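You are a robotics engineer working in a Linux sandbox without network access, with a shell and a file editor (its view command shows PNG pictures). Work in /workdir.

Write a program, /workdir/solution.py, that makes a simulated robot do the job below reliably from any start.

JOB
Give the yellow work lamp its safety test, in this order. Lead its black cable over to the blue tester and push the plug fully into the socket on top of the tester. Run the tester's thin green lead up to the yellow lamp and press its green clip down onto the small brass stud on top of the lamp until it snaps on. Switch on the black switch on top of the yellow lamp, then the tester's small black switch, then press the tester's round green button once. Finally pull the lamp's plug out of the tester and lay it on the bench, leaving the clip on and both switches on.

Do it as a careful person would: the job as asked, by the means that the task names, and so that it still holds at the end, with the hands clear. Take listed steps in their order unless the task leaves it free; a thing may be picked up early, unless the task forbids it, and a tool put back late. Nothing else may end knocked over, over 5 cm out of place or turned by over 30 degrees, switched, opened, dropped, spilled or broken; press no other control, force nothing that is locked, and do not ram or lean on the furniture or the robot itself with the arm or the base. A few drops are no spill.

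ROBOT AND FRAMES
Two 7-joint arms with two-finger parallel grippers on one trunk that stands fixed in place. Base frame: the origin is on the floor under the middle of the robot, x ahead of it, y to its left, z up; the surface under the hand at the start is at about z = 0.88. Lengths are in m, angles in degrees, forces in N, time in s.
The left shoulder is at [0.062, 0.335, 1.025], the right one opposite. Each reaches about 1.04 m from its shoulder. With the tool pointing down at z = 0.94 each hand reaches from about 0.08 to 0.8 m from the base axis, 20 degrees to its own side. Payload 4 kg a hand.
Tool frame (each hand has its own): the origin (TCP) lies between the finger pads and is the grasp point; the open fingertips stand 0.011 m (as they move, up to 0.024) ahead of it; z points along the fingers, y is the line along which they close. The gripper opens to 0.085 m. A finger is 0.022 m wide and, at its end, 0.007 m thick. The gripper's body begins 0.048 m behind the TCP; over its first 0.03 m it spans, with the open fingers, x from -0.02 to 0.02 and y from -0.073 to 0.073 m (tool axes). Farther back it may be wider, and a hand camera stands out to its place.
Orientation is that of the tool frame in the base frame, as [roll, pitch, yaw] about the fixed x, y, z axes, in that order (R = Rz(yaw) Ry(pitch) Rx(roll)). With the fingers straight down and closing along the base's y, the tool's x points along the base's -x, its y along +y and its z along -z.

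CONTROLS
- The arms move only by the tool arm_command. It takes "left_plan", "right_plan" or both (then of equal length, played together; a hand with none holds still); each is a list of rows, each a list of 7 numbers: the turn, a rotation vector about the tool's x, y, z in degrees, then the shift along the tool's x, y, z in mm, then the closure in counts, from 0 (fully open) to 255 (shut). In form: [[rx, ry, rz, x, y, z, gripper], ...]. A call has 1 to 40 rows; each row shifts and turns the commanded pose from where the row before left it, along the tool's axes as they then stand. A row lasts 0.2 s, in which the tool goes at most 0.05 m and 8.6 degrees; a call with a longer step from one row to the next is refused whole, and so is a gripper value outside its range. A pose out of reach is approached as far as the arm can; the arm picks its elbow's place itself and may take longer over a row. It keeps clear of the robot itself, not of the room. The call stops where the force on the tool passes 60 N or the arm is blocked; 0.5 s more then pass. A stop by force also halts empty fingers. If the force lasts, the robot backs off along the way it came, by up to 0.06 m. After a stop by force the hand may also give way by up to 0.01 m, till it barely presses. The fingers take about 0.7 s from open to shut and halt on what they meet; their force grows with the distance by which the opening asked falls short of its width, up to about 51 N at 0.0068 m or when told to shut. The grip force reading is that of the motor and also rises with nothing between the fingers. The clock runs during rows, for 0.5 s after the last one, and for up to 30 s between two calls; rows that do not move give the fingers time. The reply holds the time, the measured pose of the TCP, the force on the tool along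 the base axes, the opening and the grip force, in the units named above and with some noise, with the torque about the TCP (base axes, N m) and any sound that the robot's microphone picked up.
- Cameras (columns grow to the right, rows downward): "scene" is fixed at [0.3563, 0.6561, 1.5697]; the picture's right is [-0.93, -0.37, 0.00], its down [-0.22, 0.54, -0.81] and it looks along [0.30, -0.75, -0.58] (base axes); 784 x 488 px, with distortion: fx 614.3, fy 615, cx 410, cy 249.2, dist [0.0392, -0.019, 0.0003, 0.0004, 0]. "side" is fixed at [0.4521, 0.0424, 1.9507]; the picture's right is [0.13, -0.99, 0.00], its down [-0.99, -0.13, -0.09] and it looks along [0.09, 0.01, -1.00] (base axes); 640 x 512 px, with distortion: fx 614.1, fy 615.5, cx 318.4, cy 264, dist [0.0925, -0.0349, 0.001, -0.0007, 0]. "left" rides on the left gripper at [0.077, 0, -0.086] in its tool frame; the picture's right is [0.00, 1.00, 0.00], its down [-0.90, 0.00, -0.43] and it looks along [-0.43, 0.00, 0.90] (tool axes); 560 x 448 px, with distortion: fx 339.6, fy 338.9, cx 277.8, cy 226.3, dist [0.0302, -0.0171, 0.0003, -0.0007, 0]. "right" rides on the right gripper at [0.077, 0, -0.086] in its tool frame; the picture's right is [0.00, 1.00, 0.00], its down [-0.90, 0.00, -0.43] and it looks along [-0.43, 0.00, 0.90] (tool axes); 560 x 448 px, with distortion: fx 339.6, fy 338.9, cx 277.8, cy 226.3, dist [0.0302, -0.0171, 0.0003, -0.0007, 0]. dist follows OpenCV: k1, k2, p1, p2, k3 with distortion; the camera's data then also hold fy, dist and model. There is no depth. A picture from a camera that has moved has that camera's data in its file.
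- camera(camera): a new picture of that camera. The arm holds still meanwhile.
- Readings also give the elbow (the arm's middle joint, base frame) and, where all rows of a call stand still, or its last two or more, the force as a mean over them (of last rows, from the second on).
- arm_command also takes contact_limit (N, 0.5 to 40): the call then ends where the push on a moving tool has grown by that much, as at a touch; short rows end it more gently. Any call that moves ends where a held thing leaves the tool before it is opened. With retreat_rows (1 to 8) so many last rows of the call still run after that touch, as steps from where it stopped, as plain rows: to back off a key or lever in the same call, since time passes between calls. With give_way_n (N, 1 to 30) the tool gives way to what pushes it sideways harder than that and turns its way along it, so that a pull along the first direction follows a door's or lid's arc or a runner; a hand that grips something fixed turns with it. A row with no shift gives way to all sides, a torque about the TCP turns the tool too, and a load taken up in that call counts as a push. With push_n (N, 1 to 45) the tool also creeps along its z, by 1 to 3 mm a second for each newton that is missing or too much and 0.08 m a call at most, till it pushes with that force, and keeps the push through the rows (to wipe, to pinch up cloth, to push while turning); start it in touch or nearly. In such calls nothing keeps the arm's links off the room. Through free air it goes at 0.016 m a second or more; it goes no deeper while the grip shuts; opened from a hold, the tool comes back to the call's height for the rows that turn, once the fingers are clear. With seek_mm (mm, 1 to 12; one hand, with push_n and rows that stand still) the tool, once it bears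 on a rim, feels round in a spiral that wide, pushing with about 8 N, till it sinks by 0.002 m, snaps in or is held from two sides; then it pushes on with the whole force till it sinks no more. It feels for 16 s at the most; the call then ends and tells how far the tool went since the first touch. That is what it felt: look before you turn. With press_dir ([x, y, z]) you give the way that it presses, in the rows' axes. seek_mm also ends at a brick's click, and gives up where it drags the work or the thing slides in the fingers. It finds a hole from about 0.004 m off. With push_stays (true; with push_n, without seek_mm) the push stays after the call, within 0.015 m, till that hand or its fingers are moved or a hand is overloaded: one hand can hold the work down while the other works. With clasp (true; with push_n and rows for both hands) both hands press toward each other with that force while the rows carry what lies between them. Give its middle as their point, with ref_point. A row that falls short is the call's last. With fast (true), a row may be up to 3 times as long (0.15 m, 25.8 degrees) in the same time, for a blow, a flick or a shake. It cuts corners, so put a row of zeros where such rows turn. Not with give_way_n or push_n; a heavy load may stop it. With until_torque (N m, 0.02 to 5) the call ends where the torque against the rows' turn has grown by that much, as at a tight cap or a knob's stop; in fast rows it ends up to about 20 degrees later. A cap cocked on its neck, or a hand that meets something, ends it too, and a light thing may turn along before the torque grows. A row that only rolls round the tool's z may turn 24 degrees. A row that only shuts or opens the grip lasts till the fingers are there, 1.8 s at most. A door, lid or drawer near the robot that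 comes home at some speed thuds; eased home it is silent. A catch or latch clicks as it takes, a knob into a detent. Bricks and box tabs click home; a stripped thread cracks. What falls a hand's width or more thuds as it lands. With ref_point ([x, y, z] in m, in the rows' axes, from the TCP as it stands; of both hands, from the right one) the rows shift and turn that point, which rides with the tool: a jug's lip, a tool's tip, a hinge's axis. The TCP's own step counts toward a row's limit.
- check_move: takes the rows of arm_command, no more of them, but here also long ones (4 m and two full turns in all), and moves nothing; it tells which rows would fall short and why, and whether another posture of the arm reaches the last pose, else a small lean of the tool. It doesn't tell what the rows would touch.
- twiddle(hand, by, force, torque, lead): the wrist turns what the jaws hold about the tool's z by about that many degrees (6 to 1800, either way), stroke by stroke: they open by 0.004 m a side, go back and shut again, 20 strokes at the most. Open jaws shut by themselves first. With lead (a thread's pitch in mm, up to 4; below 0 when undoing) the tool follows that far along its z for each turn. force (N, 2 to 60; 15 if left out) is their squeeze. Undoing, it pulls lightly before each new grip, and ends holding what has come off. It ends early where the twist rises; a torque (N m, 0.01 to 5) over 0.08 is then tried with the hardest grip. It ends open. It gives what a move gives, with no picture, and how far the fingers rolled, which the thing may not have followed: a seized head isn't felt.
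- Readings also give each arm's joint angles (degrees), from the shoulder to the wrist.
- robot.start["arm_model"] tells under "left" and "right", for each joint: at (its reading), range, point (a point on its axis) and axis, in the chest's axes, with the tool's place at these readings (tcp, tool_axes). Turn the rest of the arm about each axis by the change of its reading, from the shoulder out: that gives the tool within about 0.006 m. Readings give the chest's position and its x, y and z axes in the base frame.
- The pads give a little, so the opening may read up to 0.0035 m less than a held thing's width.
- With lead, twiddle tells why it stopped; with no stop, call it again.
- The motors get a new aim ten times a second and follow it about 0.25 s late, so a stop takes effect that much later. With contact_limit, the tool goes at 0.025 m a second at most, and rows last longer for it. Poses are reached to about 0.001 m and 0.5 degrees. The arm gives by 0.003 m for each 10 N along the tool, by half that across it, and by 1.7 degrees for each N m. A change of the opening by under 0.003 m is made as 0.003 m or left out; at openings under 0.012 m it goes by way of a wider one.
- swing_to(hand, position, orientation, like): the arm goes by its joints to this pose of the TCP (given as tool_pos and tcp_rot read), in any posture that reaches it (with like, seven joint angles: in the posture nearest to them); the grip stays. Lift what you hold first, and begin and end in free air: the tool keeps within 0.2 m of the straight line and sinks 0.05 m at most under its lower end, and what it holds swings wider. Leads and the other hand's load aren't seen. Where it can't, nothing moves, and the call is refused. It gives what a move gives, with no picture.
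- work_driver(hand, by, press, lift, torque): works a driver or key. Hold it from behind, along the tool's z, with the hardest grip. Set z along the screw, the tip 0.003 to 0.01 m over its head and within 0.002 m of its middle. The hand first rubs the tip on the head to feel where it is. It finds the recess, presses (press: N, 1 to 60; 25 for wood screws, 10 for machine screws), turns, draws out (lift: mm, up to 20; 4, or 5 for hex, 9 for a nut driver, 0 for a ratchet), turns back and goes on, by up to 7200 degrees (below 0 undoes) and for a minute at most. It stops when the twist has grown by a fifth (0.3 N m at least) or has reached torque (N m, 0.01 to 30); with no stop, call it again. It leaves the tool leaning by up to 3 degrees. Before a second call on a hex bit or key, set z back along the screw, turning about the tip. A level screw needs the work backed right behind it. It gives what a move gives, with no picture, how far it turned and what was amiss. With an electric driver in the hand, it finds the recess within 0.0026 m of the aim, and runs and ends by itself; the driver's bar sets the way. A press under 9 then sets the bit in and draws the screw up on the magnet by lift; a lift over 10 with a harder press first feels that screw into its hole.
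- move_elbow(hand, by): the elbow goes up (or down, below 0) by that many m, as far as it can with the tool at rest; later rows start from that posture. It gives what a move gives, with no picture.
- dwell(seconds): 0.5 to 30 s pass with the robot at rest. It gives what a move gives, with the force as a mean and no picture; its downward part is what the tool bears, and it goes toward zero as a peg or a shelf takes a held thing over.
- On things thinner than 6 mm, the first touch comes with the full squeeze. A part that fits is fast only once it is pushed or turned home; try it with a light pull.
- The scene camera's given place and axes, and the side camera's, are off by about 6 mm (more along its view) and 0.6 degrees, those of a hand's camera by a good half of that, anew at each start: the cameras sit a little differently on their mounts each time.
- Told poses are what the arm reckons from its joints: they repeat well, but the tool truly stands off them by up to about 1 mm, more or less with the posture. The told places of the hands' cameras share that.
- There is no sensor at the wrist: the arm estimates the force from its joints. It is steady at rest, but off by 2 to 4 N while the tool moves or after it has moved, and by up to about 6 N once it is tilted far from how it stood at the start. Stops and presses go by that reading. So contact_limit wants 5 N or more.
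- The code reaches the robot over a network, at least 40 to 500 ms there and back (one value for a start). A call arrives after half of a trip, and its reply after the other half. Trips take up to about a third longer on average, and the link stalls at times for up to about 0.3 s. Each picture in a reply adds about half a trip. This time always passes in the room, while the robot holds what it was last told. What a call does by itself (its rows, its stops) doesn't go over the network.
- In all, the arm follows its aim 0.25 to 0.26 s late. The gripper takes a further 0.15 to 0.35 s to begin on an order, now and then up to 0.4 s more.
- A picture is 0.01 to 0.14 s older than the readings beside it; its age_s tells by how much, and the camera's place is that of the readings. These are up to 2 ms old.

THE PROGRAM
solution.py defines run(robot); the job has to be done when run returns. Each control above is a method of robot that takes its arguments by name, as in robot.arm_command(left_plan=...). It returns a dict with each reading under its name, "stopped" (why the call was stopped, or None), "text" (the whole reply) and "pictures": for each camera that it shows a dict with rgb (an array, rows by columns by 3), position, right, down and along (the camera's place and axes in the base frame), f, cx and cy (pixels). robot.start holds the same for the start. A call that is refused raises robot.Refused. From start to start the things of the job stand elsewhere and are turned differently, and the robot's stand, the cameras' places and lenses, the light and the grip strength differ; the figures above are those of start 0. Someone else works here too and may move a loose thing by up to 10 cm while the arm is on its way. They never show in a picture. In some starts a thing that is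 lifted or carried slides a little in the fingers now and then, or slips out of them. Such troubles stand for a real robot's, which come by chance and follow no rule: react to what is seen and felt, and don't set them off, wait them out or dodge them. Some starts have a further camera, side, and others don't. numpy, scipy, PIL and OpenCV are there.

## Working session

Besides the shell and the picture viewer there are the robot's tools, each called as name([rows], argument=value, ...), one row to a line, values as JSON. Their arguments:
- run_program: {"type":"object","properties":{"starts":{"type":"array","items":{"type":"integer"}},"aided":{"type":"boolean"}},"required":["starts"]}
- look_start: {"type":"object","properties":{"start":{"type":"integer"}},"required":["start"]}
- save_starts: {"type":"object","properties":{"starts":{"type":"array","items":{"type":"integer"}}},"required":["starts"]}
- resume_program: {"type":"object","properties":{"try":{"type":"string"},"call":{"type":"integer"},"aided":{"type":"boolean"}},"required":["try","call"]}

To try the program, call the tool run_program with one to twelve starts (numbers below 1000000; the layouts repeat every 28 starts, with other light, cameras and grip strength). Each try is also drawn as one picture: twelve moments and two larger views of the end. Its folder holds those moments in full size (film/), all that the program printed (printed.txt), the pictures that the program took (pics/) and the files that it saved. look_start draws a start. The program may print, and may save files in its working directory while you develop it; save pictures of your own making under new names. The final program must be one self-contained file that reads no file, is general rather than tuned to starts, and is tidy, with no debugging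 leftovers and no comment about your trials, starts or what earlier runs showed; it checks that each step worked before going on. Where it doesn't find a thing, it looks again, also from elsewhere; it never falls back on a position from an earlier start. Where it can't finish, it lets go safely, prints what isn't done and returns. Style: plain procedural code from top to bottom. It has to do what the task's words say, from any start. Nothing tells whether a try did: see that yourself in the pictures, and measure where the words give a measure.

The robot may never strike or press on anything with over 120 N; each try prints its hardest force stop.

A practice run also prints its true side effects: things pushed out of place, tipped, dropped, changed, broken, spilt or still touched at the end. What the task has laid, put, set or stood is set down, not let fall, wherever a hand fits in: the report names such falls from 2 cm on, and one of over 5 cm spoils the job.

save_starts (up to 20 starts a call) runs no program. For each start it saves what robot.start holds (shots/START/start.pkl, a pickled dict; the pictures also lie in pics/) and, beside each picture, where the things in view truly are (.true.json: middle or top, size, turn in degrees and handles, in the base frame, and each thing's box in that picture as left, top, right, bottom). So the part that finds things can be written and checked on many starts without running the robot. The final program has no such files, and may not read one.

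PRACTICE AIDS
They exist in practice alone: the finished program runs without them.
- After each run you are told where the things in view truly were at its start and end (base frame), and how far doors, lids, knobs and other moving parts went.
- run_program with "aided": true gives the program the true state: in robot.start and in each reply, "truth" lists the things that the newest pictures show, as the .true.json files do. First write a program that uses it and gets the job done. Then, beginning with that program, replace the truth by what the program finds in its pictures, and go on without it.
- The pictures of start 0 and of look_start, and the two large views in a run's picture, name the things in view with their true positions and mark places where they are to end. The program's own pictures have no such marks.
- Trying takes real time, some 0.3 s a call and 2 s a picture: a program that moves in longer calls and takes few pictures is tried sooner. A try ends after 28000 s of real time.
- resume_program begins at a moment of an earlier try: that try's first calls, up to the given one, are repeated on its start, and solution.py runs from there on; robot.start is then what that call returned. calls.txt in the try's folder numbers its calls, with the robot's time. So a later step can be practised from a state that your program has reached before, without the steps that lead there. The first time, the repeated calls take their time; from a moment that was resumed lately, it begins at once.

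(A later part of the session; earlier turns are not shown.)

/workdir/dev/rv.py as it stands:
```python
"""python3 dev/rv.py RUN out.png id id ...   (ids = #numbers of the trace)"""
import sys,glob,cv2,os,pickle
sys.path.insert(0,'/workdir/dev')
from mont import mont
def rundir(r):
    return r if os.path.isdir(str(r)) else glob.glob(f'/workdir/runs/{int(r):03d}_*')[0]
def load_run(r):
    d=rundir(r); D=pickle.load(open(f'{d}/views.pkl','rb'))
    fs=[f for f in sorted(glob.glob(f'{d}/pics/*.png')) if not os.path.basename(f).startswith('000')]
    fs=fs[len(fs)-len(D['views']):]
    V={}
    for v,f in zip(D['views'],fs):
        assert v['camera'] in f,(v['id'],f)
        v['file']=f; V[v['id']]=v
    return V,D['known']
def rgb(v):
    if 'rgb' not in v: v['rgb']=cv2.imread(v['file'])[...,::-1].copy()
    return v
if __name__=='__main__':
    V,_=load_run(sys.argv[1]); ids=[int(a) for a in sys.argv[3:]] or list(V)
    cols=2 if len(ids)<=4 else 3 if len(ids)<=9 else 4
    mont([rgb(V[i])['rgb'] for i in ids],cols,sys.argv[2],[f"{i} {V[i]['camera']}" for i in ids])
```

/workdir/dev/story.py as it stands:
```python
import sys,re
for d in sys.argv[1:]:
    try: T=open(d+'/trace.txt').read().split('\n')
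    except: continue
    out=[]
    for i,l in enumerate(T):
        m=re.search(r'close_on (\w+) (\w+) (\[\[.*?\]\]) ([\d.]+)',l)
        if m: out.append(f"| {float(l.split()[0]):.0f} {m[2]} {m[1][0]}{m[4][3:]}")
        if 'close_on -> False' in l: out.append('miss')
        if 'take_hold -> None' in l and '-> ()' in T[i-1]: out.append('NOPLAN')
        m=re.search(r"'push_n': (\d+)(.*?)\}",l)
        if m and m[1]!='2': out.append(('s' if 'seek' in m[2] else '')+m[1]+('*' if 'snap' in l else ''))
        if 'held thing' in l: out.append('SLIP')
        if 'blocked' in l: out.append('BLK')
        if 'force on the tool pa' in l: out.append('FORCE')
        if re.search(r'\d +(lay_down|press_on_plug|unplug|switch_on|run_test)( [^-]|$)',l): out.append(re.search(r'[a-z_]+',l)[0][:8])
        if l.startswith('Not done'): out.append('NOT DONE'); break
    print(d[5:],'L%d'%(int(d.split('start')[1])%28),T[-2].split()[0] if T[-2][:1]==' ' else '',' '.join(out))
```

```bash
cd /workdir; cat dev/parts/00_head* dev/parts/60_find*
```

```text
"""Safety test of the yellow work lamp, for a robot with two arms.

All lengths are in metres, angles in degrees and forces in newtons. Poses are 4 x 4 matrices in the base frame.
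"""
import itertools
import math

import cv2
import numpy as np
from scipy.optimize import least_squares
from scipy.spatial.distance import cdist
from scipy.spatial.transform import Rotation

HANDS = ("left", "right")
UP = np.array([0.0, 0.0, 1.0])
BENCH_Z = 0.88
OPEN = 0.085
WRIST_TO_TCP = 0.3095
CAMERA_PLACE = np.array([0.077, 0.0, -0.086])
CAMERA_SIGHT = np.array([-0.34, 0.0, 0.94])

# The tester's frame lies on the bench under its socket; the tester is bolted to the bench.
BENCH_TOP = ((-0.25, -0.45, -0.1), (0.335, 0.7, 0.4))
FIXTURES = {
    "tester": ((-0.082, -0.062, 0.0), (0.082, 0.202, 0.061)),
    "plate": ((-0.1, -0.08, 0.0), (0.1, 0.222, 0.008)),
    "socket": ((-0.043, -0.043, 0.0), (0.043, 0.043, 0.097)),
    "tester switch": ((-0.05, 0.15, 0.0), (-0.01, 0.17, 0.082)),
    "button": ((-0.043, 0.092, 0.0), (-0.017, 0.118, 0.07)),
    "wall": ((0.335, -2.0, 0.0), (0.6, 1.0, 1.0)),
    "shelf": ((0.104, -2.0, 0.537), (0.6, 0.72, 0.8)),
    "free outlet": ((0.295, 0.247, 0.112), (0.4, 0.343, 0.208)),
    "tester's outlet": ((0.265, -0.025, 0.09), (0.4, 0.075, 0.208)),
    "lamp's outlet": ((0.265, 0.515, 0.09), (0.4, 0.615, 0.208)),
    "heat gun": ((-0.125, -0.48, 0.0), (0.2, -0.345, 0.37)),
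    "heat gun's lead": ((0.15, -0.42, 0.0), (0.4, -0.165, 0.26)),
}

# A lamp's frame lies on the bench under its middle; x points to the stud, y to its back.
LAMP_PARTS = {
    "head": ((-0.061, -0.026, 0.0), (0.061, 0.026, 0.17)),
    "yoke": ((-0.08, -0.016, 0.0), (0.08, 0.016, 0.135)),
    "foot": ((-0.07, -0.052, 0.0), (0.07, 0.052, 0.014)),
    "switch": ((-0.008, -0.016, 0.17), (0.008, 0.016, 0.193)),
}

# What each switch sits on.
CASES = {"lamp": "lamp head", "tester": "tester"}

# The plug's frame lies in the middle of its body; the pins point along -z and the cable leaves along -y.
PLUG_HALF = np.array([0.0177, 0.0197, 0.0134])
PIN_TIPS = np.array([[-0.0095, 0, -0.031], [0.0095, 0, -0.031]])

# Places in the frames of the tester and of the lamp.
SOCKET = np.array([0.0, 0.0, 0.097])
PLUG_HOME = np.array([0.0, 0.0, 0.109])
BUTTON = np.array([-0.03, 0.105, 0.068])
DISPLAY = np.array([0.04, 0.125, 0.062])
TESTER_PIVOT = np.array([-0.03, 0.16, 0.061])
LEAD_START = np.array([-0.05, 0.21, 0.03])
LAMP_PIVOT = np.array([0.0, 0.0, 0.171])
STUD = np.array([0.04, 0.0, 0.172])
CLIP_HOME = np.array([0.04, 0.0, 0.191])

# Poses of the left hand for a look over the whole bench (position, heading, tilt); the right hand mirrors them.
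SURVEY = (((0.45, 0.23, 1.19), 80, 15), ((0.45, 0.2, 1.21), 0, 10),
          ((0.5, 0.19, 1.25), -30, 35), ((0.45, 0.25, 1.27), -10, 52))

known = {}


# ---------------------------------------------------------------- finding the things

# A shape is its colour, its convex parts, and the height in its own frame under which its outline is not used.
SHAPES = {
    "tester": ("blue", [rounded_box((0.0835, 0.132, 0.03), 0.0095, (0, 0.0685, 0.0304))], 0.045),
    "lamp": ("yellow", [rounded_box((0.06, 0.025, 0.03), 0.008, (0, 0, 0.1397))], 0.155),
    "switch": ("black", [rounded_box((0.0057, 0.0037, 0.01), 0.0016, (0, 0, 0.01))], -1),
    "plug": ("black", [rounded_box(PLUG_HALF, 0.006),
                       rod((0, 1, 0), ((0, -0.019, 0.001), 0.0054), ((0, -0.034, 0.001), 0.0054))], -1),
    "clip": ("green", [rod(UP, ((0, 0, -0.012), 0.0113), ((0, 0, 0.0144), 0.01), ((0, 0, 0.017), 0.008)),
                       rod((0, 1, 0), ((0, -0.01, -0.0103), 0.0037), ((0, -0.02, -0.0103), 0.0037))], -1),
}
ON_BENCH = (0.01, 0.01, 0.0002, 0.1, 0.1, 6)


def survey(shift=0.0):
    """Both hands look over the bench from several poses, and so do the fixed cameras."""
    for hand in HANDS:
        want_fingers(hand, OPEN)
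        if not park(hand):
            return
    views = [take_picture(camera) for camera in known["fixed cameras"]]
    for position, heading, tilt in SURVEY:
        move_both({hand: mirrored(hand, np.array(position) + [shift, 0, 0], heading, tilt) for hand in HANDS})
        views += [take_picture(hand) for hand in HANDS]
    move_both({hand: rest_pose(hand) for hand in HANDS})
    for hand in HANDS:
        if hand not in known["mount error"]:
            calibrate(hand, [view for view in views if view["camera"] == hand])
    known["survey"] = views
    find_lamp(views)
    for place in likely_places(views, "red", [BENCH_Z + 0.165], (0.116, 0.048)):
        known["other lamp"] = shifted(place, -0.165 * UP)


def patch(view, image, middle, radius):
    """An image's values on a level square round a point, with their places and distances from it."""
    steps = np.arange(-radius, radius, 0.0004)
    points = grid(middle[0] + steps, middle[1] + steps, middle[2])
    pixels = project(view, points)
    clear = in_picture(view, pixels).all() and not hidden(view["pose"][:3, 3], middle, view["screens"])
    return sample(image, pixels), points, np.linalg.norm(points - middle, axis=-1) if clear else None


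def find_tester():
    """Places the tester by the outline of its case and then by the two holes of its socket."""
    views = [view for view in known["survey"] if view["camera"] in HANDS]
    for place in likely_places(known["survey"], "blue", [BENCH_Z + 0.06], (0.26, 0.16)):
        for yaw in (-90, 90):
            pose = place @ frame(turn(UP, yaw)) @ frame(position=(0, -0.0685, -0.06))
            pose, share = fit(views, SHAPES["tester"], pose, ON_BENCH)
            middles = []
            for view in views:
                black, points, away = patch(view, tone(view, "black"), placed(pose, SOCKET), 0.018)
                if away is not None:
                    holes = np.clip(black + 0.3, 0, 1) * (away < 0.018)
                    if 100 < holes.sum() < 500:
                        middles.append(np.average(points.reshape(-1, 3), axis=0, weights=holes.ravel()))
            if share > 0.3 and len(middles) >= 2:
                known["tester"] = frame(pose[:3, :3], np.median(middles, axis=0) - SOCKET)
                return True
    return False


def stud_evidence(views, lamp):
    """Above zero where the pictures show a dark spot at the stud's place on the lamp, below where they show none."""
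    evidence = 0.0
    for view in views:
        bright, _, away = patch(view, view["rgb"][..., :2].sum(axis=-1), placed(lamp, STUD), 0.016)
        green = patch(view, tone(view, "green"), placed(lamp, STUD), 0.008)[0]
        if away is not None and green.max() < 0.5:
            contrast = 1 - bright[away < 0.004].mean() / np.median(bright[(away > 0.013) & (away < 0.016)])
            evidence += np.clip(contrast - 0.08, -0.08, 0.15)
    return evidence


def place_lamp(pose, views):
    """Notes the lamp's pose: with the clip, once that is on, and till then turned round if the stud is opposite."""
    turned = pose @ frame(turn(UP, 180))
    if known["clip is on"]:
        known["clip"] = pose @ inverse(known["lamp"]) @ known["clip"]
    elif stud_evidence(views, turned) > stud_evidence(views, pose) + 0.04:
        pose = turned
    known["lamp"] = pose


def find_lamp(views):
    near = [view for view in views if view["camera"] in HANDS]
    for place in likely_places(views, "yellow", [BENCH_Z + 0.165], (0.116, 0.048)):
        pose, share = fit(near, SHAPES["lamp"], shifted(place, -0.165 * UP), ON_BENCH, (25, 16, 12, 8, 5, 3, 2))
        if share > 0.3:
            sides = (pose, pose @ frame(turn(UP, 180)))
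            place_lamp(min(sides, key=lambda side: turn_between(side, known.get("lamp", pose))), near)
            return True
    return False


def look_at(hand, target, distance, wish, load=None, leave_out=(), unseen=()):
    """A picture of target from a free pose; wish gives a cost for the direction from target to the camera.

    Where there is room, the camera stays farther off than that distance, which keeps the fingers over loops of cable.
    """
    poses = np.array([viewing_pose(target, distance + more, heading, tilt)
                      for more in (0, 0.045) for heading in range(-135, 136, 15) for tilt in range(10, 81, 10)])
    cameras = poses[:, :3, :3] @ CAMERA_PLACE + poses[:, :3, 3]
    cost = 2 * awkwardness(hand, poses, OPEN if load is None else opening(hand), load, leave_out)
    cost += wish(unit(cameras - target)) + distance_between(poses, aim(hand)) + turn_between(poses, aim(hand)) / 150
    cost += (np.maximum(BENCH_Z + 0.15 - poses[:, 2, 3], 0) / 0.04) ** 2
    rim = target + 0.02 * np.array([level(degrees) for degrees in range(0, 360, 60)])
    screens = obstacles(leave_out + unseen) + hand_boxes(other_hand(hand), hand)[-2:]
    for index in np.flatnonzero(np.isfinite(cost)):
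        cost[index] += 4 * hidden(cameras[index], rim, screens).mean()
    for index in np.argsort(cost)[:min(3, np.isfinite(cost).sum())]:
        before = known["reading"]
        if travel(hand, poses[index], load, leave_out):
            return take_picture(hand)
        if known["reading"]["stopped"] and known["reading"] is not before:
            break
    return None


def from_above(directions):
    return (angle_between(directions, UP) / 25) ** 2


def nearer_hand(target):
    return min(HANDS, key=lambda hand: np.linalg.norm(target - shoulder(hand)))


def check_lamp(hand, load=None, leave_out=()):
    """Looks at the lamp from above and places it anew, wherever it now stands."""
    for _ in range(3):
        before = known["lamp"]
        view = look_at(hand, placed(before, LAMP_PIVOT), 0.22, from_above, load, leave_out, ("lamp switch", "clip"))
        if view is None:
            return None
        near, far = (fit([view], SHAPES["lamp"], before, ON_BENCH, wide + (8, 5, 3, 2)) for wide in ((), (25, 12)))
        pose, share = far if far[1] > near[1] + 0.04 else near
        if share > 0.5 and distance_between(pose, before) < 0.02:
            place_lamp(pose, [view])
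            return view
        if not find_lamp([view]):
            find_lamp([view] + [take_picture(camera) for camera in known["fixed cameras"] + [other_hand(hand)]])
    return None


def resting_poses(name, position):
    """Ways in which the plug or the clip is likely to lie here, each with a handicap for how seldom it does."""
    if name == "plug":
        leans = [(turn((1, 0, 0), tilt), 0.0) for tilt in (0, 20, 40, 70, -25, -70)]
        leans += [(turn((0, 1, 0), roll), 0.03) for roll in (-90, 90)]
    else:
        leans = [(np.eye(3), 0.0)] + [(turn((0, 1, 0), 90) @ turn(UP, roll), 0.03) for roll in range(0, 360, 60)]
    return [(frame(turn(UP, yaw) @ lean, position), handicap) for lean, handicap in leans for yaw in range(0, 360, 20)]


def contrast(views, shape, pose):
    """A rough measure of how well a shape covers its colour and no more."""
    colour, parts, _ = shape
    total = 0.0
    for view in views:
        points, normals = outline(view, parts, pose, 4.0)
        if len(points):
            pixels = project(view, placed(pose, points))[:, None] + np.array([-3, 3])[:, None] * normals[:, None]
            inside, outside = np.clip(sample(tone(view, colour), pixels), 0, 1).mean(axis=0)
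            total += inside - 0.5 * outside
    return total / len(views)


def pin_evidence(views, pose):
    """How clearly something thin stands out where the pins of a plug in this pose would be."""
    total = 0.0
    for view, tip in itertools.product(views, PIN_TIPS):
        points = placed(pose, tip + np.outer(np.linspace(0.002, 0.014, 7), UP))
        across = 0.0045 * unit(np.cross(pose[:3, 2], points[0] - view["pose"][:3, 3]))
        strip = points[:, None] + np.array([-1, 0, 1])[:, None] * across
        covered = hidden(view["pose"][:3, 3], strip, view["screens"] + [box(pose, -PLUG_HALF, PLUG_HALF)])
        left, pin, right = np.moveaxis(sample(view["rgb"], project(view, strip)), 1, 0)
        standout = np.minimum(np.abs(pin - left).mean(axis=1), np.abs(pin - right).mean(axis=1))
        total += np.sum(np.clip(standout / 10 - 1, -1, 2)[~covered.any(axis=1)])
    return total


def pins_side(views, pose):
    """The plug's outline is the same upside down; this picks the pose whose pins show and stand on, not in, things."""
    def merit(side):
        lowest = room_at(placed(side, np.vstack([PIN_TIPS, *SHAPES["plug"][1]])), obstacles(("socket",))).min()
        return pin_evidence(views, side) / 10 + side[2, 2] + min(lowest + 0.004, 0) / 0.003 - abs(lowest) / 0.008

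    return max((pose, pose @ frame(turn((0, 1, 0), 180))), key=merit)


def scored_fits(views, name, guesses, reaches):
    """Fits from the most promising guesses, each with a score: the share of its outline that fits, plus pins seen."""
    shape, fits = SHAPES[name], []
    for pose, handicap in sorted(guesses, key=lambda guess: guess[1] / 2 - contrast(views, shape, guess[0]))[:10]:
        pose, score = fit(views, shape, pose, (0.005, 0.005, 0.005, 12, 8, 12), reaches)
        if name == "plug":
            pose = pins_side(views, pose)
            score += np.clip(pin_evidence(views, pose) / 200, 0, 0.25)
        fits.append((score - handicap, pose))
    return fits


def pose_in(views, name, position):
    """The pose of the plug or the clip near a position and its score; poor fits are tried again, turned all ways."""
    radius = 0.0205 if name == "plug" else 0.013
    ball = (SHAPES[name][0], [rounded_box(np.full(3, radius), radius)], -1)
    middle = fit(views, ball, frame(position=position), (0.01, 0.01, 0.01, 0, 0, 0), (24, 16, 12))[0][:3, 3]
    fits = scored_fits(views, name, resting_poses(name, middle), (12, 8, 5, 3, 2))
    for _ in range(6):
        fits.sort(key=lambda entry: -entry[0])
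        if not 0.2 < fits[0][0] < 0.68:
            break
        guesses = [(pose @ frame(rotation) @ small_move(known["random"].normal(0, 3 * [0.003] + 3 * [0.2])), 0.03)
                   for _, pose in fits[:10] for rotation in Rotation.create_group("O").as_matrix()]
        fits += scored_fits(views, name, guesses, (7, 5, 3, 2))
    score, pose = max(fits, key=lambda entry: entry[0])
    return pose, score


def cable_near(views, middle):
    """Points round a place that are black in all of these views, and not for a known thing: a cable."""
    steps = np.arange(-0.06, 0.061, 0.003)
    heights = np.arange(max(BENCH_Z + 0.003, middle[2] - 0.03), middle[2] + 0.07, 0.003)
    points = np.array([grid(middle[0] + steps, middle[1] + steps, height) for height in heights])
    dark = boxes_of("plate", "foot", "yoke", "switch", "plug")
    if "plug" in known:
        dark.append(box(known["plug"], (-0.008, -0.055, -0.008), (0.008, 0.0, 0.009)))
    black = len(views) > 1
    for view in views:
        pixels = project(view, points.reshape(len(heights), -1, 3))
        black = black & (sample(cv2.dilate(tone(view, "black"), np.ones((3, 3))), pixels) > 0.5)
    points = points.reshape(len(heights), -1, 3)[black]
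    for view in views:
        origin = view["pose"][:3, 3]
        points = points[~hidden(origin, origin + 3 * (points - origin), view["screens"] + dark)]
    return points


def places_for(name, views, count):
    """Where these views suggest the plug or the clip: on the bench, on the tester, in the socket or on the lamp."""
    size, heights = (0.036, (0.018, 0.031, 0.08, 0.109)) if name == "plug" else (0.022, (0.016, 0.076, 0.19))
    solids = boxes_of("head", "foot", "yoke", "plate", "tester", "socket", "button", "outlet", "gun", "wall")
    places = likely_places(views, SHAPES[name][0], BENCH_Z + np.array(heights), (size, size), count, solids)
    return [place[:3, 3] for place in places if np.linalg.norm(place[:3, 3] - placed(known["tester"], BUTTON)) > 0.03]


def socket_goals():
    """The plug's two poses in the socket, each with a cost; its cable had better leave toward the wall."""
    return [(known["tester"] @ frame(turn(UP, yaw), PLUG_HOME), cost) for yaw, cost in ((90, 0), (-90, 4))]


def above_home(pose):
    return pose[2, 3] - placed(known["tester"], PLUG_HOME)[2]


def seated(pose):
    """The plug's pose when it is home, the same way round as this one."""
    return min((goal for goal, _ in socket_goals()), key=lambda goal: turn_between(goal, pose))


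def plug_in_socket():
    """Whether the plug, as last seen, stands with its pins in the socket."""
    plug = known.get("plug")
    return plug is not None and distance_between(plug, seated(plug)) < 0.017 and turn_between(plug, seated(plug)) < 25


def socket_is_filled(views):
    """Whether it is black where the top of a seated plug would be; that holds also with the cable lying across."""
    top = placed(known["tester"], PLUG_HOME + PLUG_HALF * UP)
    patches = [patch(view, tone(view, "black"), top, 0.011) for view in views]
    shares = [np.mean(black > 0.3) for black, _, away in patches if away is not None]
    return len(shares) > 0 and min(shares) > 0.8


def two_more_views(hand, place, views):
    """Adds close views of a place: the very first from above, and each other one from well aside of those so far."""
    def apart(ways):
        sights = [view["pose"][:3, 3] - place for view in views]
        return sum((np.maximum(42 - angle_between(ways, sight), 0) / 12) ** 2 for sight in sights)

    for _ in range(2):
        view = look_at(hand, place, 0.2, apart if views else from_above)
        if view is None:
            break
        views = views + [view]
    return views


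def follow(views, colour, start, steps):
    """Points a centimetre apart on a cable of this colour, from the two of start on: the best of many smooth courses.

    Where a view shows a broad patch of that colour, or nothing, the cable may or may not run.
    """
    shades, disc = [np.clip(tone(view, colour), 0, 1) for view in views], np.ones((17, 17))
    strands = [cv2.GaussianBlur(shade - 0.55 * cv2.morphologyEx(shade, cv2.MORPH_OPEN, disc), (0, 0), 1.5)
               for shade in shades]
    bends = np.array(list(itertools.product((-0.35, 0, 0.35), repeat=3)))
    courses, scores = np.array([start]), np.zeros(1)
    for _ in range(steps):
        ways = unit(courses[:, -1] - courses[:, -2])[:, None]
        onward = unit(ways + bends + known["random"].normal(0, 0.08, (len(ways), len(bends), 3)))
        ahead, seen = courses[:, -1, None] + 0.01 * onward, []
        for view, strand in zip(views, strands):
            pixels = project(view, ahead)
            clear = in_picture(view, pixels) & ~hidden(view["pose"][:3, 3], ahead, view["screens"])
            seen.append(np.where(clear, sample(strand, pixels), 0.4))
        height = ahead[..., 2] - BENCH_Z
        unlikely = (angle_between(ways, onward) / 42) ** 2 + 0.5 * onward[..., 2] ** 2 + 6 * height + 2 * (height < 0)
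        totals = (scores[:, None] + np.mean(seen, axis=0) + np.min(seen, axis=0) - unlikely).ravel()
        ahead, order = ahead.reshape(-1, 3), np.argsort(-totals)
        best = order[np.sort(np.unique(np.round(ahead[order] / 0.002), axis=0, return_index=True)[1])[:300]]
        courses, scores = np.concatenate([courses[best // len(bends)], ahead[best, None]], axis=1), totals[best]
    return courses[0]


def measure_winding(views):
    """Notes how far the black cable winds round the plug on its way to the lamp, anticlockwise from above."""
    plug = known["plug"]
    course = follow(views, "black", placed(plug, [(0, -0.024, 0.001), (0, -0.034, 0.001)]), 24)
    bearings = bearing(np.vstack([course, known["lamp"][:3, 3]]) - plug[:3, 3])
    known["winding"] = wrapped(np.diff(bearings)).sum()


def map_cable(hand, name, views):
    """Notes where the cables run near a thing; beside the clip, a third view tells that more exactly."""
    middle = known[name][:3, 3]
    if name == "clip":
        known["lead"] = follow(views, "green", placed(known[name], [(0, -0.01, -0.0103), (0, -0.02, -0.0103)]), 5)
    else:
        measure_winding(views)
    known["cable"] = cable_near(views, middle)
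    if name == "clip" and len(views) == 2 and np.sum(np.linalg.norm(known["cable"] - middle, axis=1) < 0.04) > 10:
        across = unit(np.cross(*(view["pose"][:3, 3] - middle for view in views)))
        third = look_at(hand, middle, 0.22, lambda ways: (np.maximum(0.55 - np.abs(ways @ across), 0) / 0.12) ** 2,
                        unseen=(name,))
        if third:
            known["cable"] = cable_near(views + [third], middle)


def best_find(name, views, place, radius):
    """The best pose that these views give the plug or the clip near a place, clear of other things, and its score."""
    best, best_score = frame(position=place), 0.0
    for near in places_for(name, views, 3) if views else []:
        if math.dist(near[:2], place[:2]) < radius and best_score < 0.68:
            pose, score = pose_in(views, name, near)
            if score > best_score and room_at(pose[:3, 3], obstacles()) > 0.005:
                best, best_score = pose, score
    return best, best_score


def look_closely(name, place, least_score, allowance=0.0, follow=True):
    """Places the plug or the clip from close views of a place; tells whether it is there.

    Its fit needs that score, less the allowance if it lies right at the place. What shows only near the rim of the
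    pictures is followed up with new ones, and so is a doubtful fit.
    """
    hand = nearer_hand(place)
    want_fingers(hand, OPEN)
    if distance_between(aim(other_hand(hand)), frame(position=place)) < 0.35:
        park(other_hand(hand))
    views = two_more_views(hand, place, [])
    in_socket = name == "plug" and socket_is_filled(views)
    pose, score = best_find(name, views, place, 0.16 if follow else 0.06)
    away = math.dist(pose[:3, 3], place)
    needed = 0.62 if in_socket else least_score - allowance * np.clip((0.1 - away) / 0.06, 0, 1)
    promising = score > (needed if in_socket else needed - 0.12)
    if promising and away > 0.06 and follow:
        return look_closely(name, pose[:3, 3], least_score, 0.05, False)
    if promising and score < 0.6:
        views = two_more_views(hand, pose[:3, 3], views)
        pose, score = best_find(name, views, pose[:3, 3], 0.06)
        needed = min(needed, least_score - 0.045 * (len(views) - 2))
    if score > needed:
        known[name] = pose
    elif in_socket:
        fits = [fit(views, SHAPES[name], goal, (0.001, 0.001, 0.005, 2, 2, 2)) for goal, _ in socket_goals()]
        known[name] = max(fits, key=lambda entry: entry[1])[0]
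    if name == "plug" and plug_in_socket():
        known[name] = shifted(seated(known[name]), above_home(known[name]) * UP)
    if name in known:
        map_cable(hand, name, views)
    return name in known


def find_loose(name):
    """Finds the plug or the clip: where it was last, else by the views of the whole bench, else by new ones."""
    least_score, shifts = 0.55, (None, 0.0, 0.05)
    if name in known:
        if look_closely(name, known.pop(name)[:3, 3], least_score, 0.17):
            return True
        shifts = (0.0, 0.05, -0.03)
    for shift in shifts:
        if shift is not None:
            survey(shift)
        if any(look_closely(name, place, least_score) for place in places_for(name, known["survey"], 4)[:3]):
            return True
        least_score -= 0.07
    return False


def switch_is_on(view, pivot):
    off, on = (fit([view], SHAPES["switch"], pivot @ frame(turn((1, 0, 0), lean)), (0.001,) * 3 + (2,) * 3, (4, 2))[1]
               for lean in (30, -30))
    return on > max(off, 0.2)
```

```bash
cd /workdir; cat dev/w1.py dev/w4.py dev/w3.py; diff dev/parts/80_steps.py dev/parts_035/80_steps.py
```

```text
"""trace the cable from the plug in the first close views of each run"""
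import sys; sys.path.insert(0,'/workdir/dev')
from off import *
import re,glob,time
def P(a,b): return frame(Rotation.from_euler('xyz',eval(b),degrees=True).as_matrix(),np.array(eval(a))/1000)
def finds(run,name='plug'):
    L=open(f'runs/{run}/trace.txt').read().splitlines(); out=[]; last=None
    for l in L:
        m=re.search(rf'best_find {name} \(([v\d,]+)(\.\.4)?\).*-> \(\[\[([^\]]*)\] \[([^\]]*)\]\],([\d.]+)\)',l)
        if m: last=([int(x[1:]) for x in m.group(1).split(',')],P(m[3],m[4]),float(m[5]),m[2])
        if 'find_loose -> True' in l and last: out.append(last); last=None
    return out
def crop(v,c,size=300):
    im=v['rgb'].copy(); px=project(v,c)
    for k,q in enumerate(px): cv2.circle(im,tuple(np.clip(q,-999,999).astype(int)),3,(255,0,0) if k>1 else (0,255,0),-1)
    return cv2.resize(im[:380,40:520],(size,size*380//480),interpolation=cv2.INTER_AREA)
def sheet(ims,cols,out='/tmp/a.png'):
    ims=list(ims)
    while len(ims)%cols: ims.append(ims[0]*0)
    cv2.imwrite(out,np.vstack([np.hstack(ims[i:i+cols]) for i in range(0,len(ims),cols)])[...,::-1])
def latest():
    best={}
    for d in sorted(glob.glob('runs/0[23]*')):
        if os.path.exists(d+'/views.pkl') and 'find_tester' in open(d+'/trace.txt').read(): best[int(d.split('start')[1])%28]=d[5:]
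    return best
def start_lamp(run):
    L=open(f'runs/{run}/trace.txt').read()
    m=re.search(r'fit \(.*-> \(\[\[([^\]]*)\] \[([^\]]*)\]\],[\d.]+\).*\n(.*stud_ev.*\n)*.*find_lamp -> True',L)
    return P(m[1],m[2])
"""plan the first carry of the plug for each layout, with and without the coil cost"""
import off
from w1 import *
B=latest(); real=off.cost_of_coiling
for L in map(int,sys.argv[1:]):
    run=B[L]; V=use_run('runs/'+run); ids,pose,score,_=finds(run)[0]; vs=[rgb(V[i]) for i in ids]
    known['lamp']=start_lamp(run); known['plug']=pose; known['clip']=known['tester']@frame(position=(-0.08,0.315,0.017)); known['holder']=None
    known['cable']=cable_near(vs,pose[:3,3]); measure_winding(vs); out=f"L{L} W0 {known['winding']:.0f}"
    for fn in (lambda *a:0.0, real):
        off.cost_of_coiling=fn
        goals=socket_goals(); hand,grip,width=plan_carry('plug',goals)[0]
        bench=[(g,c+20) for g,c in bench_goals('plug',goals)]; ends=([] if width in MAKESHIFT else goals)+bench
        c=(cost_of_placing(hand,'plug',turned_from(pose,ends),grip[None],width)+fn(hand,'plug',ends,grip[None]))[:,0]; k=np.argmin(c); g=ends[k][0]
        spin=wrist_heading(hand,g@grip)-wrist_heading(hand,pose@grip); W=known['winding']+sweeps_round_lamp(pose,g)[0]-spin
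        where='bench' if g[2,3]<0.95 else 'wall' if g[1,0]>0 else 'robot'
        out+=f" | {hand[0]}{width*1000:.0f} lean {angle_between(grip[:3,2],-UP):.0f} {where} spin {spin:.0f} W {W:.0f} pick {cost_of_picking(hand,'plug',(pose@grip)[None],width)[0]:.1f} place {c[k]:.1f} q7 {elbow_up(hand,np.array([pose@grip,g@grip]))[:,6].round()}"
    print(out,flush=True)
from w1 import *
exec(open('/workdir/dev/wf.py').read())
rows=[]
for d in sorted(glob.glob('runs/02[6-9]*')+glob.glob('runs/03[1-9]*')):
    run=d[5:]
    if not os.path.exists(d+'/views.pkl'): continue
    T=open(d+'/trace.txt').read()
    if 'find_tester' not in T: continue
    V=use_run(d); L=T.splitlines(); last=None; lamp=start_lamp(run)
    for i,l in enumerate(L):
        m=re.search(r'best_find plug \(([v\d,]+)(\.\.4)?\).*-> \(\[\[([^\]]*)\] \[([^\]]*)\]\],([\d.]+)\)',l)
        if m: last=([int(x[1:]) for x in m.group(1).split(',')],P(m[3],m[4]))
        m=re.search(r'bring_in_low (\w+) \[\[([^\]]*)\] \[([^\]]*)\]\]',l)
        if m:
            goal=P(m[2],m[3]); ids,pose=last; vs=[rgb(V[k]) for k in ids]
            c=follow_cable(vs,'black',[placed(pose,(0,y,0.001)) for y in (-0.022,-0.034)],20)
            pol=np.unwrap(bearing(np.vstack([c,lamp[:3,3]])-pose[:3,3]),period=360); W0=pol[-1]-pol[0]
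            spin=np.unwrap([bearing(-p[:3,1]) for p in between(pose,goal,np.linspace(0,1,9))],period=360); spin=spin[-1]-spin[0]
            chord=wrapped(bearing((lamp-goal)[:3,3])-bearing((lamp-pose)[:3,3]))
            ev=[]
            for x in L[i+1:]:
                if re.search(r'find_loose (plug|clip)$|unplug \(',x): break
                k=re.search(r"'push_n': (\d+)(.*?)\}",x)
                if k and k[1]!='2': ev.append(('s' if 'seek' in k[2] else '')+k[1]+('*' if 'snap' in x else ''))
                if 'press_on_plug'==x.split()[-1]: ev.append('P')
            w=re.findall(r'close_on (\w)\w+ plug .* 0\.0(\d\d)','\n'.join(L[:i]))[-1]
            rows.append((W0-spin+chord,f"{run} L{int(run.split('start')[1])%28} {''.join(w)} {'wall' if goal[1,0]>0 else 'robot'} W0 {W0:.0f} spin {spin:.0f} chord {chord:.0f} : {' '.join(ev)}"))
for w,r in sorted(rows): print(f'{w:5.0f}',r)
58d57
<     measure_winding(views)
97c96
<     for _ in range(12):
---
>     for _ in range(8):
```

```bash
cd /workdir; cat dev/mv.py dev/sec.sh; W=200 dev/sec.sh 028_start47 "take_hold plug" 60 | head -90
```

```text
"""python3 dev/mv.py out.png RUN:id,id RUN:id ...  montage over runs; options via env: G=gamma, S=cell width"""
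import sys,os; sys.path.insert(0,'/workdir/dev')
from rv import *
import numpy as np
ims=[];labs=[];S=int(os.environ.get('S',420))
for a in sys.argv[2:]:
    r,ids=a.split(':'); V,_=load_run('/workdir/runs/'+r)
    for i in map(int,ids.split(',')):
        im=rgb(V[i])['rgb']; im=(255*(im/255.)**float(os.environ.get('G',0.8))).astype('uint8')
        ims.append(cv2.resize(im,(S,S*4//5),interpolation=cv2.INTER_AREA)); labs.append(f"{r[4:]} {i}")
mont(ims,int(os.environ.get('C',2 if len(ims)<=4 else 3 if len(ims) in (5,6,9) else 4)),sys.argv[1],labs)
#!/bin/bash
# sec.sh RUN from-regex [lines] : part of a trace, without the routine lines
awk "/$2/{f=1} f" runs/$1/trace.txt | grep -v "${SKIP:-travel \|socket_is\|likely\|move_ \|swing\|map_cable\|cable_near\|ELBOW\|stud_ev}" | sed -e 's/, /,/g' -e 's/\.0\([],]\)/\1/g' -e 's/  */ /g' -e "s/stopped in row/STOP/" -e 's/ q \[[^]]*\]//' | cut -c1-${W:-170} | head -${3:-40}
 41.8 take_hold plug (([[549.4,-194,988.8] [-0,0.2,89.6]],0),([[549.4,-194,988.8] [0,-0.2,-90.4]],4))
 41.8 plan_carry plug (([[549.4,-194,988.8] [-0,0.2,89.6]],0),([[549.4,-194,988.8] [0,-0.2,-90.4]],4)) -> ((left,[[0,7.8,13.5] [-180,-30,-90]],0.036),(left,[[0,10.8,12.8] [-180,-40,-90]],0.036),(left,
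 45.6 #23 arm_c L 9 [771.1,248,977.7] [-178.9,-21.2,-17.1] F [-1.1,1.8,0.1] w 0.0 
 45.6 close_on left plug [[0,7.8,13.5] [-180,-30,-90]] 0.036
 45.6 #24 pic left plug [0.792,0.241,0.902] y73.0 t8 lamp [0.746,0.103,0.967] y-162.0 t0 clip [0.47,0.12,0.897] y-90.0 t0
 45.6 fit (v24) [[795.5,241.5,911.8] [8.8,-1,73.2]] (14,8,5..5) -> ([[795.2,241.5,911.8] [8.8,-0.9,73.3]],0.775)
 45.6 spread_cable left plug [[789.8,242.9,926.3] [-179,-21.2,-17.1]] 0.036
 47.5 #25 arm_c L 6 {'contact_limit': 6} [777.8,246.2,959.4] [-178.9,-21.2,-17.2] F [-2.6,0.5,3.1] w 0.0 
 49.1 #26 arm_c L 1 [778.1,246.2,957.8] [-178.9,-21.2,-17.2] F [-2.4,-0.2,0.6] w 0.0584 
 49.1 spread_cable -> None
 51.3 #27 arm_c L 8 {'contact_limit': 12} [790.2,244,925.8] [-178.9,-21.2,-17.2] F [1,1,1.6] w 0.0584 
 53.2 #28 arm_c L 1 [790.2,243.5,926.2] [-178.9,-21.2,-17.2] F [1.2,1.5,1.2] w 0.036 
 53.2 close_on -> True
 53.2 take_hold -> left cpu 0.8
 53.2 insert_plug left
 53.2 best_goal left plug (([[549.4,-194,988.8] [-0,0.2,89.6]],0),([[549.4,-194,988.8] [0,-0.2,-90.4]],4)) -> [[549.4,-194,988.8] [-0,0.2,89.6]]
 55.0 #29 arm_c L 6 [779.4,245.7,977.8] [-178.9,-21.2,-17.1] F [-0.8,0.3,-1.3] w 0.036 
 55.0 lead_round_lamp left [[549.4,-194,988.8] [-0,0.2,89.6]]
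 55.0 lead_round_lamp -> True
 55.0 trail_cable left [[549.4,-194,988.8] [-0,0.2,89.6]]
 60.5 #30 arm_c L 23 [543,-103,1035.6] [180,-29.7,-0.5] F [1.6,1.1,-0.9] w 0.036 
 61.9 trail_cable -> None
 64.2 #32 arm_c L 7 [542.9,-193.6,1043.2] [180,-29.8,-0.5] F [0.4,3.2,-2.7] w 0.036 
 67.7 #33 arm_c R 12 [491.3,-295.9,1103.4] [179.8,-59.8,60.3] F [3.7,-1.9,-1.4] w 0.0851 
 67.7 #34 pic right plug [0.549,-0.193,1.02] y89.0 t1 lamp [0.721,0.057,0.967] y-135.0 t0 clip [0.47,0.12,0.897] y-90.0 t0
 67.7 #35 pic left plug [0.549,-0.193,1.02] y89.0 t1 lamp [0.721,0.057,0.967] y-135.0 t0 clip [0.47,0.12,0.897] y-90.0 t0
 67.7 check_hold left plug (v35,v34)
 67.7 fit (v35,v34) [[542.6,-193.4,1043.3] [179.9,-29.8,-0.5]] (10,6,3..4) -> ([[543.3,-192.9,1043.4] [180,-30,-0.5]],0.349)
 67.7 fit (v35,v34) [[542.6,-193.4,1043.3] [179.9,-29.8,-0.5]] -> ([[543.2,-192.6,1044.1] [-179.9,-30.3,-0.4]],0.336)
 67.7 check_hold -> None
 69.2 #36 arm_c L 3 [541.5,-193.8,1024.9] [179.9,-29.8,-0.4] F [0.2,1.2,-0.4] w 0.036 
 70.1 #37 arm_c L 2 [541.4,-194.4,1025.7] [180,-29.8,-0.5] F [0.5,1.7,0.5] w 0.036 
 70.1 push_plug_home left
 73.0 #38 arm_c L 14 {'contact_limit': 8} [543.4,-195.2,1014.1] [179.9,-30.2,-0.1] F [2.9,-0.9,-0.7] w 0.036 ['STOP 11 (left hand): the force on the tool changed']
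 74.9 #39 arm_c L 7 {'push_n': 25} [542.9,-194.8,1007] [178.9,-30.8,0.3] F [0.3,1.3,20.9] w 0.036 
 76.9 #40 arm_c L 7 {'push_n': 45} [542.9,-194.9,1001.1] [178.5,-31.3,0.4] F [-5.4,7.2,42.4] w 0.036 ['heard: snap']
 78.5 #41 arm_c L 5 {'push_n': 2} [543.2,-195.4,1001.1] [179.4,-30.7,-0.1] F [2.1,1,3.4] w 0.036 
 80.7 #42 arm_c L 1 [543.3,-195.4,1001] [179.4,-30.8,0] F [1.8,1.1,1.3] w 0.0515 
 82.4 #43 arm_c L 6 [523.1,-190.9,1049.6] [179.8,-30,-0.2] F [6.8,3,-4] w 0.0521 
 82.4 push_plug_home -> True
 82.4 insert_plug -> True cpu 1.5
 82.4 #44 pic left plug [0.55,-0.195,0.979] y90.0 t1 lamp [0.721,0.057,0.967] y-135.0 t0 clip [0.47,0.12,0.897] y-90.0 t0
 82.4 #45 pic right plug [0.55,-0.195,0.979] y90.0 t1 lamp [0.721,0.057,0.967] y-135.0 t0 clip [0.47,0.12,0.897] y-90.0 t0
Done: plug the lamp into the tester
 85.7 #46 arm_c R 11 [419.4,-359.7,1270] [179.9,-35.1,0] F [0.8,-2.1,-1.3] w 0.0851 
 89.7 check_lamp left
 90.9 #49 arm_c L 3 [522.8,-191.7,1050] [179.7,-29.9,-0.2] F [5.8,1.7,-3.2] w 0.0521 
 94.2 #50 arm_c L 10 [683.7,101.5,1155.9] [179.7,-29.9,-0.2] F [0,0.7,1.9] w 0.0515 
 95.4 #51 arm_c L 3 [683.8,101.6,1156] [179.7,-29.9,-0.1] F [-0.1,0.7,1.8] w 0.0515 
 96.3 #52 arm_c L 2 [685.7,104.4,1154.3] [-179.7,-29.8,0.1] F [-0.6,-0.1,1.3] w 0.0515 
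 96.3 #53 pic left plug [0.55,-0.195,0.979] y90.0 t1 lamp [0.721,0.057,0.967] y-135.0 t0 clip [0.47,0.12,0.897] y-90.0 t0
 96.3 fit (v53) [[748.4,104.5,880] [-0,-0,-161.9]] -> ([[760.3,90.8,880] [-0,-0,-173]],0.069)
 96.3 find_lamp (v53)
 96.3 fit (v53) [[730,60,880] [0,0,50]] (25,16,12..7) -> ([[723,57.8,880] [0,-0,45.2]],0.902)
 96.3 find_lamp -> True
 98.3 #54 arm_c L 4 [660.7,57.6,1154.4] [-179.8,-30,0] F [-1.6,-0.9,1] w 0.0515 
 98.3 #55 pic left plug [0.55,-0.195,0.979] y90.0 t1 lamp [0.721,0.057,0.967] y-135.0 t0 clip [0.47,0.12,0.897] y-90.0 t0
 98.3 fit (v55) [[723,57.8,880] [-0,0,-134.8]] -> ([[722.8,57.9,880] [-0,0,-134.8]],0.895)
 98.3 check_lamp -> v55 cpu 1.2
 98.3 find_loose clip
```

```bash
cd /workdir; python3 dev/story.py runs/035* runs/028_start47 runs/029_start75; ls runs/035_start131 runs/035_start131/film
```

```text
035_start115 L3 580.3 | 72 plug r36 25 45 press_on 25 45 press_on 25 45 unplug | 168 plug r36 lay_down | 220 plug r36 25 45 press_on 25 45 press_on 25 45 unplug | 309 plug r36 lay_down | 372 plug l40 25 45* | 434 clip l22 18* switch_o switch_o run_test unplug | 531 plug r36 lay_down
035_start117 L5 270.0 | 60 plug r36 25 45* | 127 clip l22 18 30* switch_o switch_o run_test unplug | 223 plug r36 lay_down
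035_start118 L6 267.1 | 49 plug l40 25 45 BLK press_on 25 45* | 133 clip l22 18 30* switch_o switch_o run_test unplug | 223 plug r36 lay_down
035_start119 L7 353.4 | 56 plug l36 s15 25 45* | 133 clip l22 miss | 163 clip l22 18 30* switch_o switch_o run_test unplug | 255 plug r36 lay_down
035_start120 L8 260.3 | 52 plug l40 25 45* BLK | 120 clip l22 18 30* switch_o switch_o run_test unplug | 214 plug r36 lay_down
035_start121 L9 286.5 | 56 plug l36 25* | 136 clip l22 18 30* switch_o switch_o run_test unplug | 239 plug r36 lay_down
035_start122 L10 280.5 | 56 plug r36 25 45* | 129 clip l22 18 30* switch_o switch_o run_test unplug | 230 plug r36 lay_down
035_start123 L11 322.3 | 54 plug r40 25 45* | 117 clip l22 18 30* switch_o switch_o run_test unplug | 219 plug r36 lay_down
035_start127 L15 365.7 | 51 plug l10 lay_down | 134 plug r36 25 45 press_on 25* | 221 clip l22 18 30* switch_o switch_o run_test unplug | 311 plug r36 lay_down
035_start128 L16 289.7 | 58 plug l36 s15 25 45* BLK | 131 clip l22 18 30* switch_o switch_o run_test unplug | 226 plug r36 lay_down
035_start131 L19  | 56 plug l36 s15 25 45 BLK press_on 25 45 FORCE press_on 25 45 unplug | 157 plug r36 miss | 200 plug r36 lay_down | 317 plug r36 SLIP miss | 380 plug l36 miss | 437 plug l36 miss | 503 plug l36 miss | 562 plug l36 miss | 903 plug r40 lay_down | 984 plug r40 SLIP lay_down | 1045 plug l10 miss NOT DONE
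035_start132 L20 500.0 | 65 plug r10 miss | 97 plug l10 lay_down | 168 plug r36 lay_down | 235 plug r40 s15 25 45 press_on 25 45* FORCE | 346 clip r22 18 30* switch_o switch_o run_test unplug | 448 plug r36 lay_down
028_start47 L19 355.5 | 46 plug l36 25 45* | 112 clip l22 18 30 s20* switch_o switch_o run_test unplug | 206 plug r36 lay_down
029_start75 L19  | 66 plug l36 25 45 BLK press_on 25 45 press_on 25 45 unplug | 176 plug r36 lay_down | 644 plug r10 lay_down | 1030 plug r36 SLIP miss | 1071 plug r40 25 45* | 1161 clip l22 18* switch_o switch_o run_test unplug | 1294 plug r36 lay_down
runs/035_start131:
calls.txt
film
film.png
pics
printed.txt
solution.py
trace.txt
views.pkl

runs/035_start131/film:
00_0s.png
01_41s.png
02_80s.png
03_124s.png
04_174s.png
05_262s.png
06_372s.png
07_514s.png
08_709s.png
09_821s.png
10_935s.png
11_1052s.png
```

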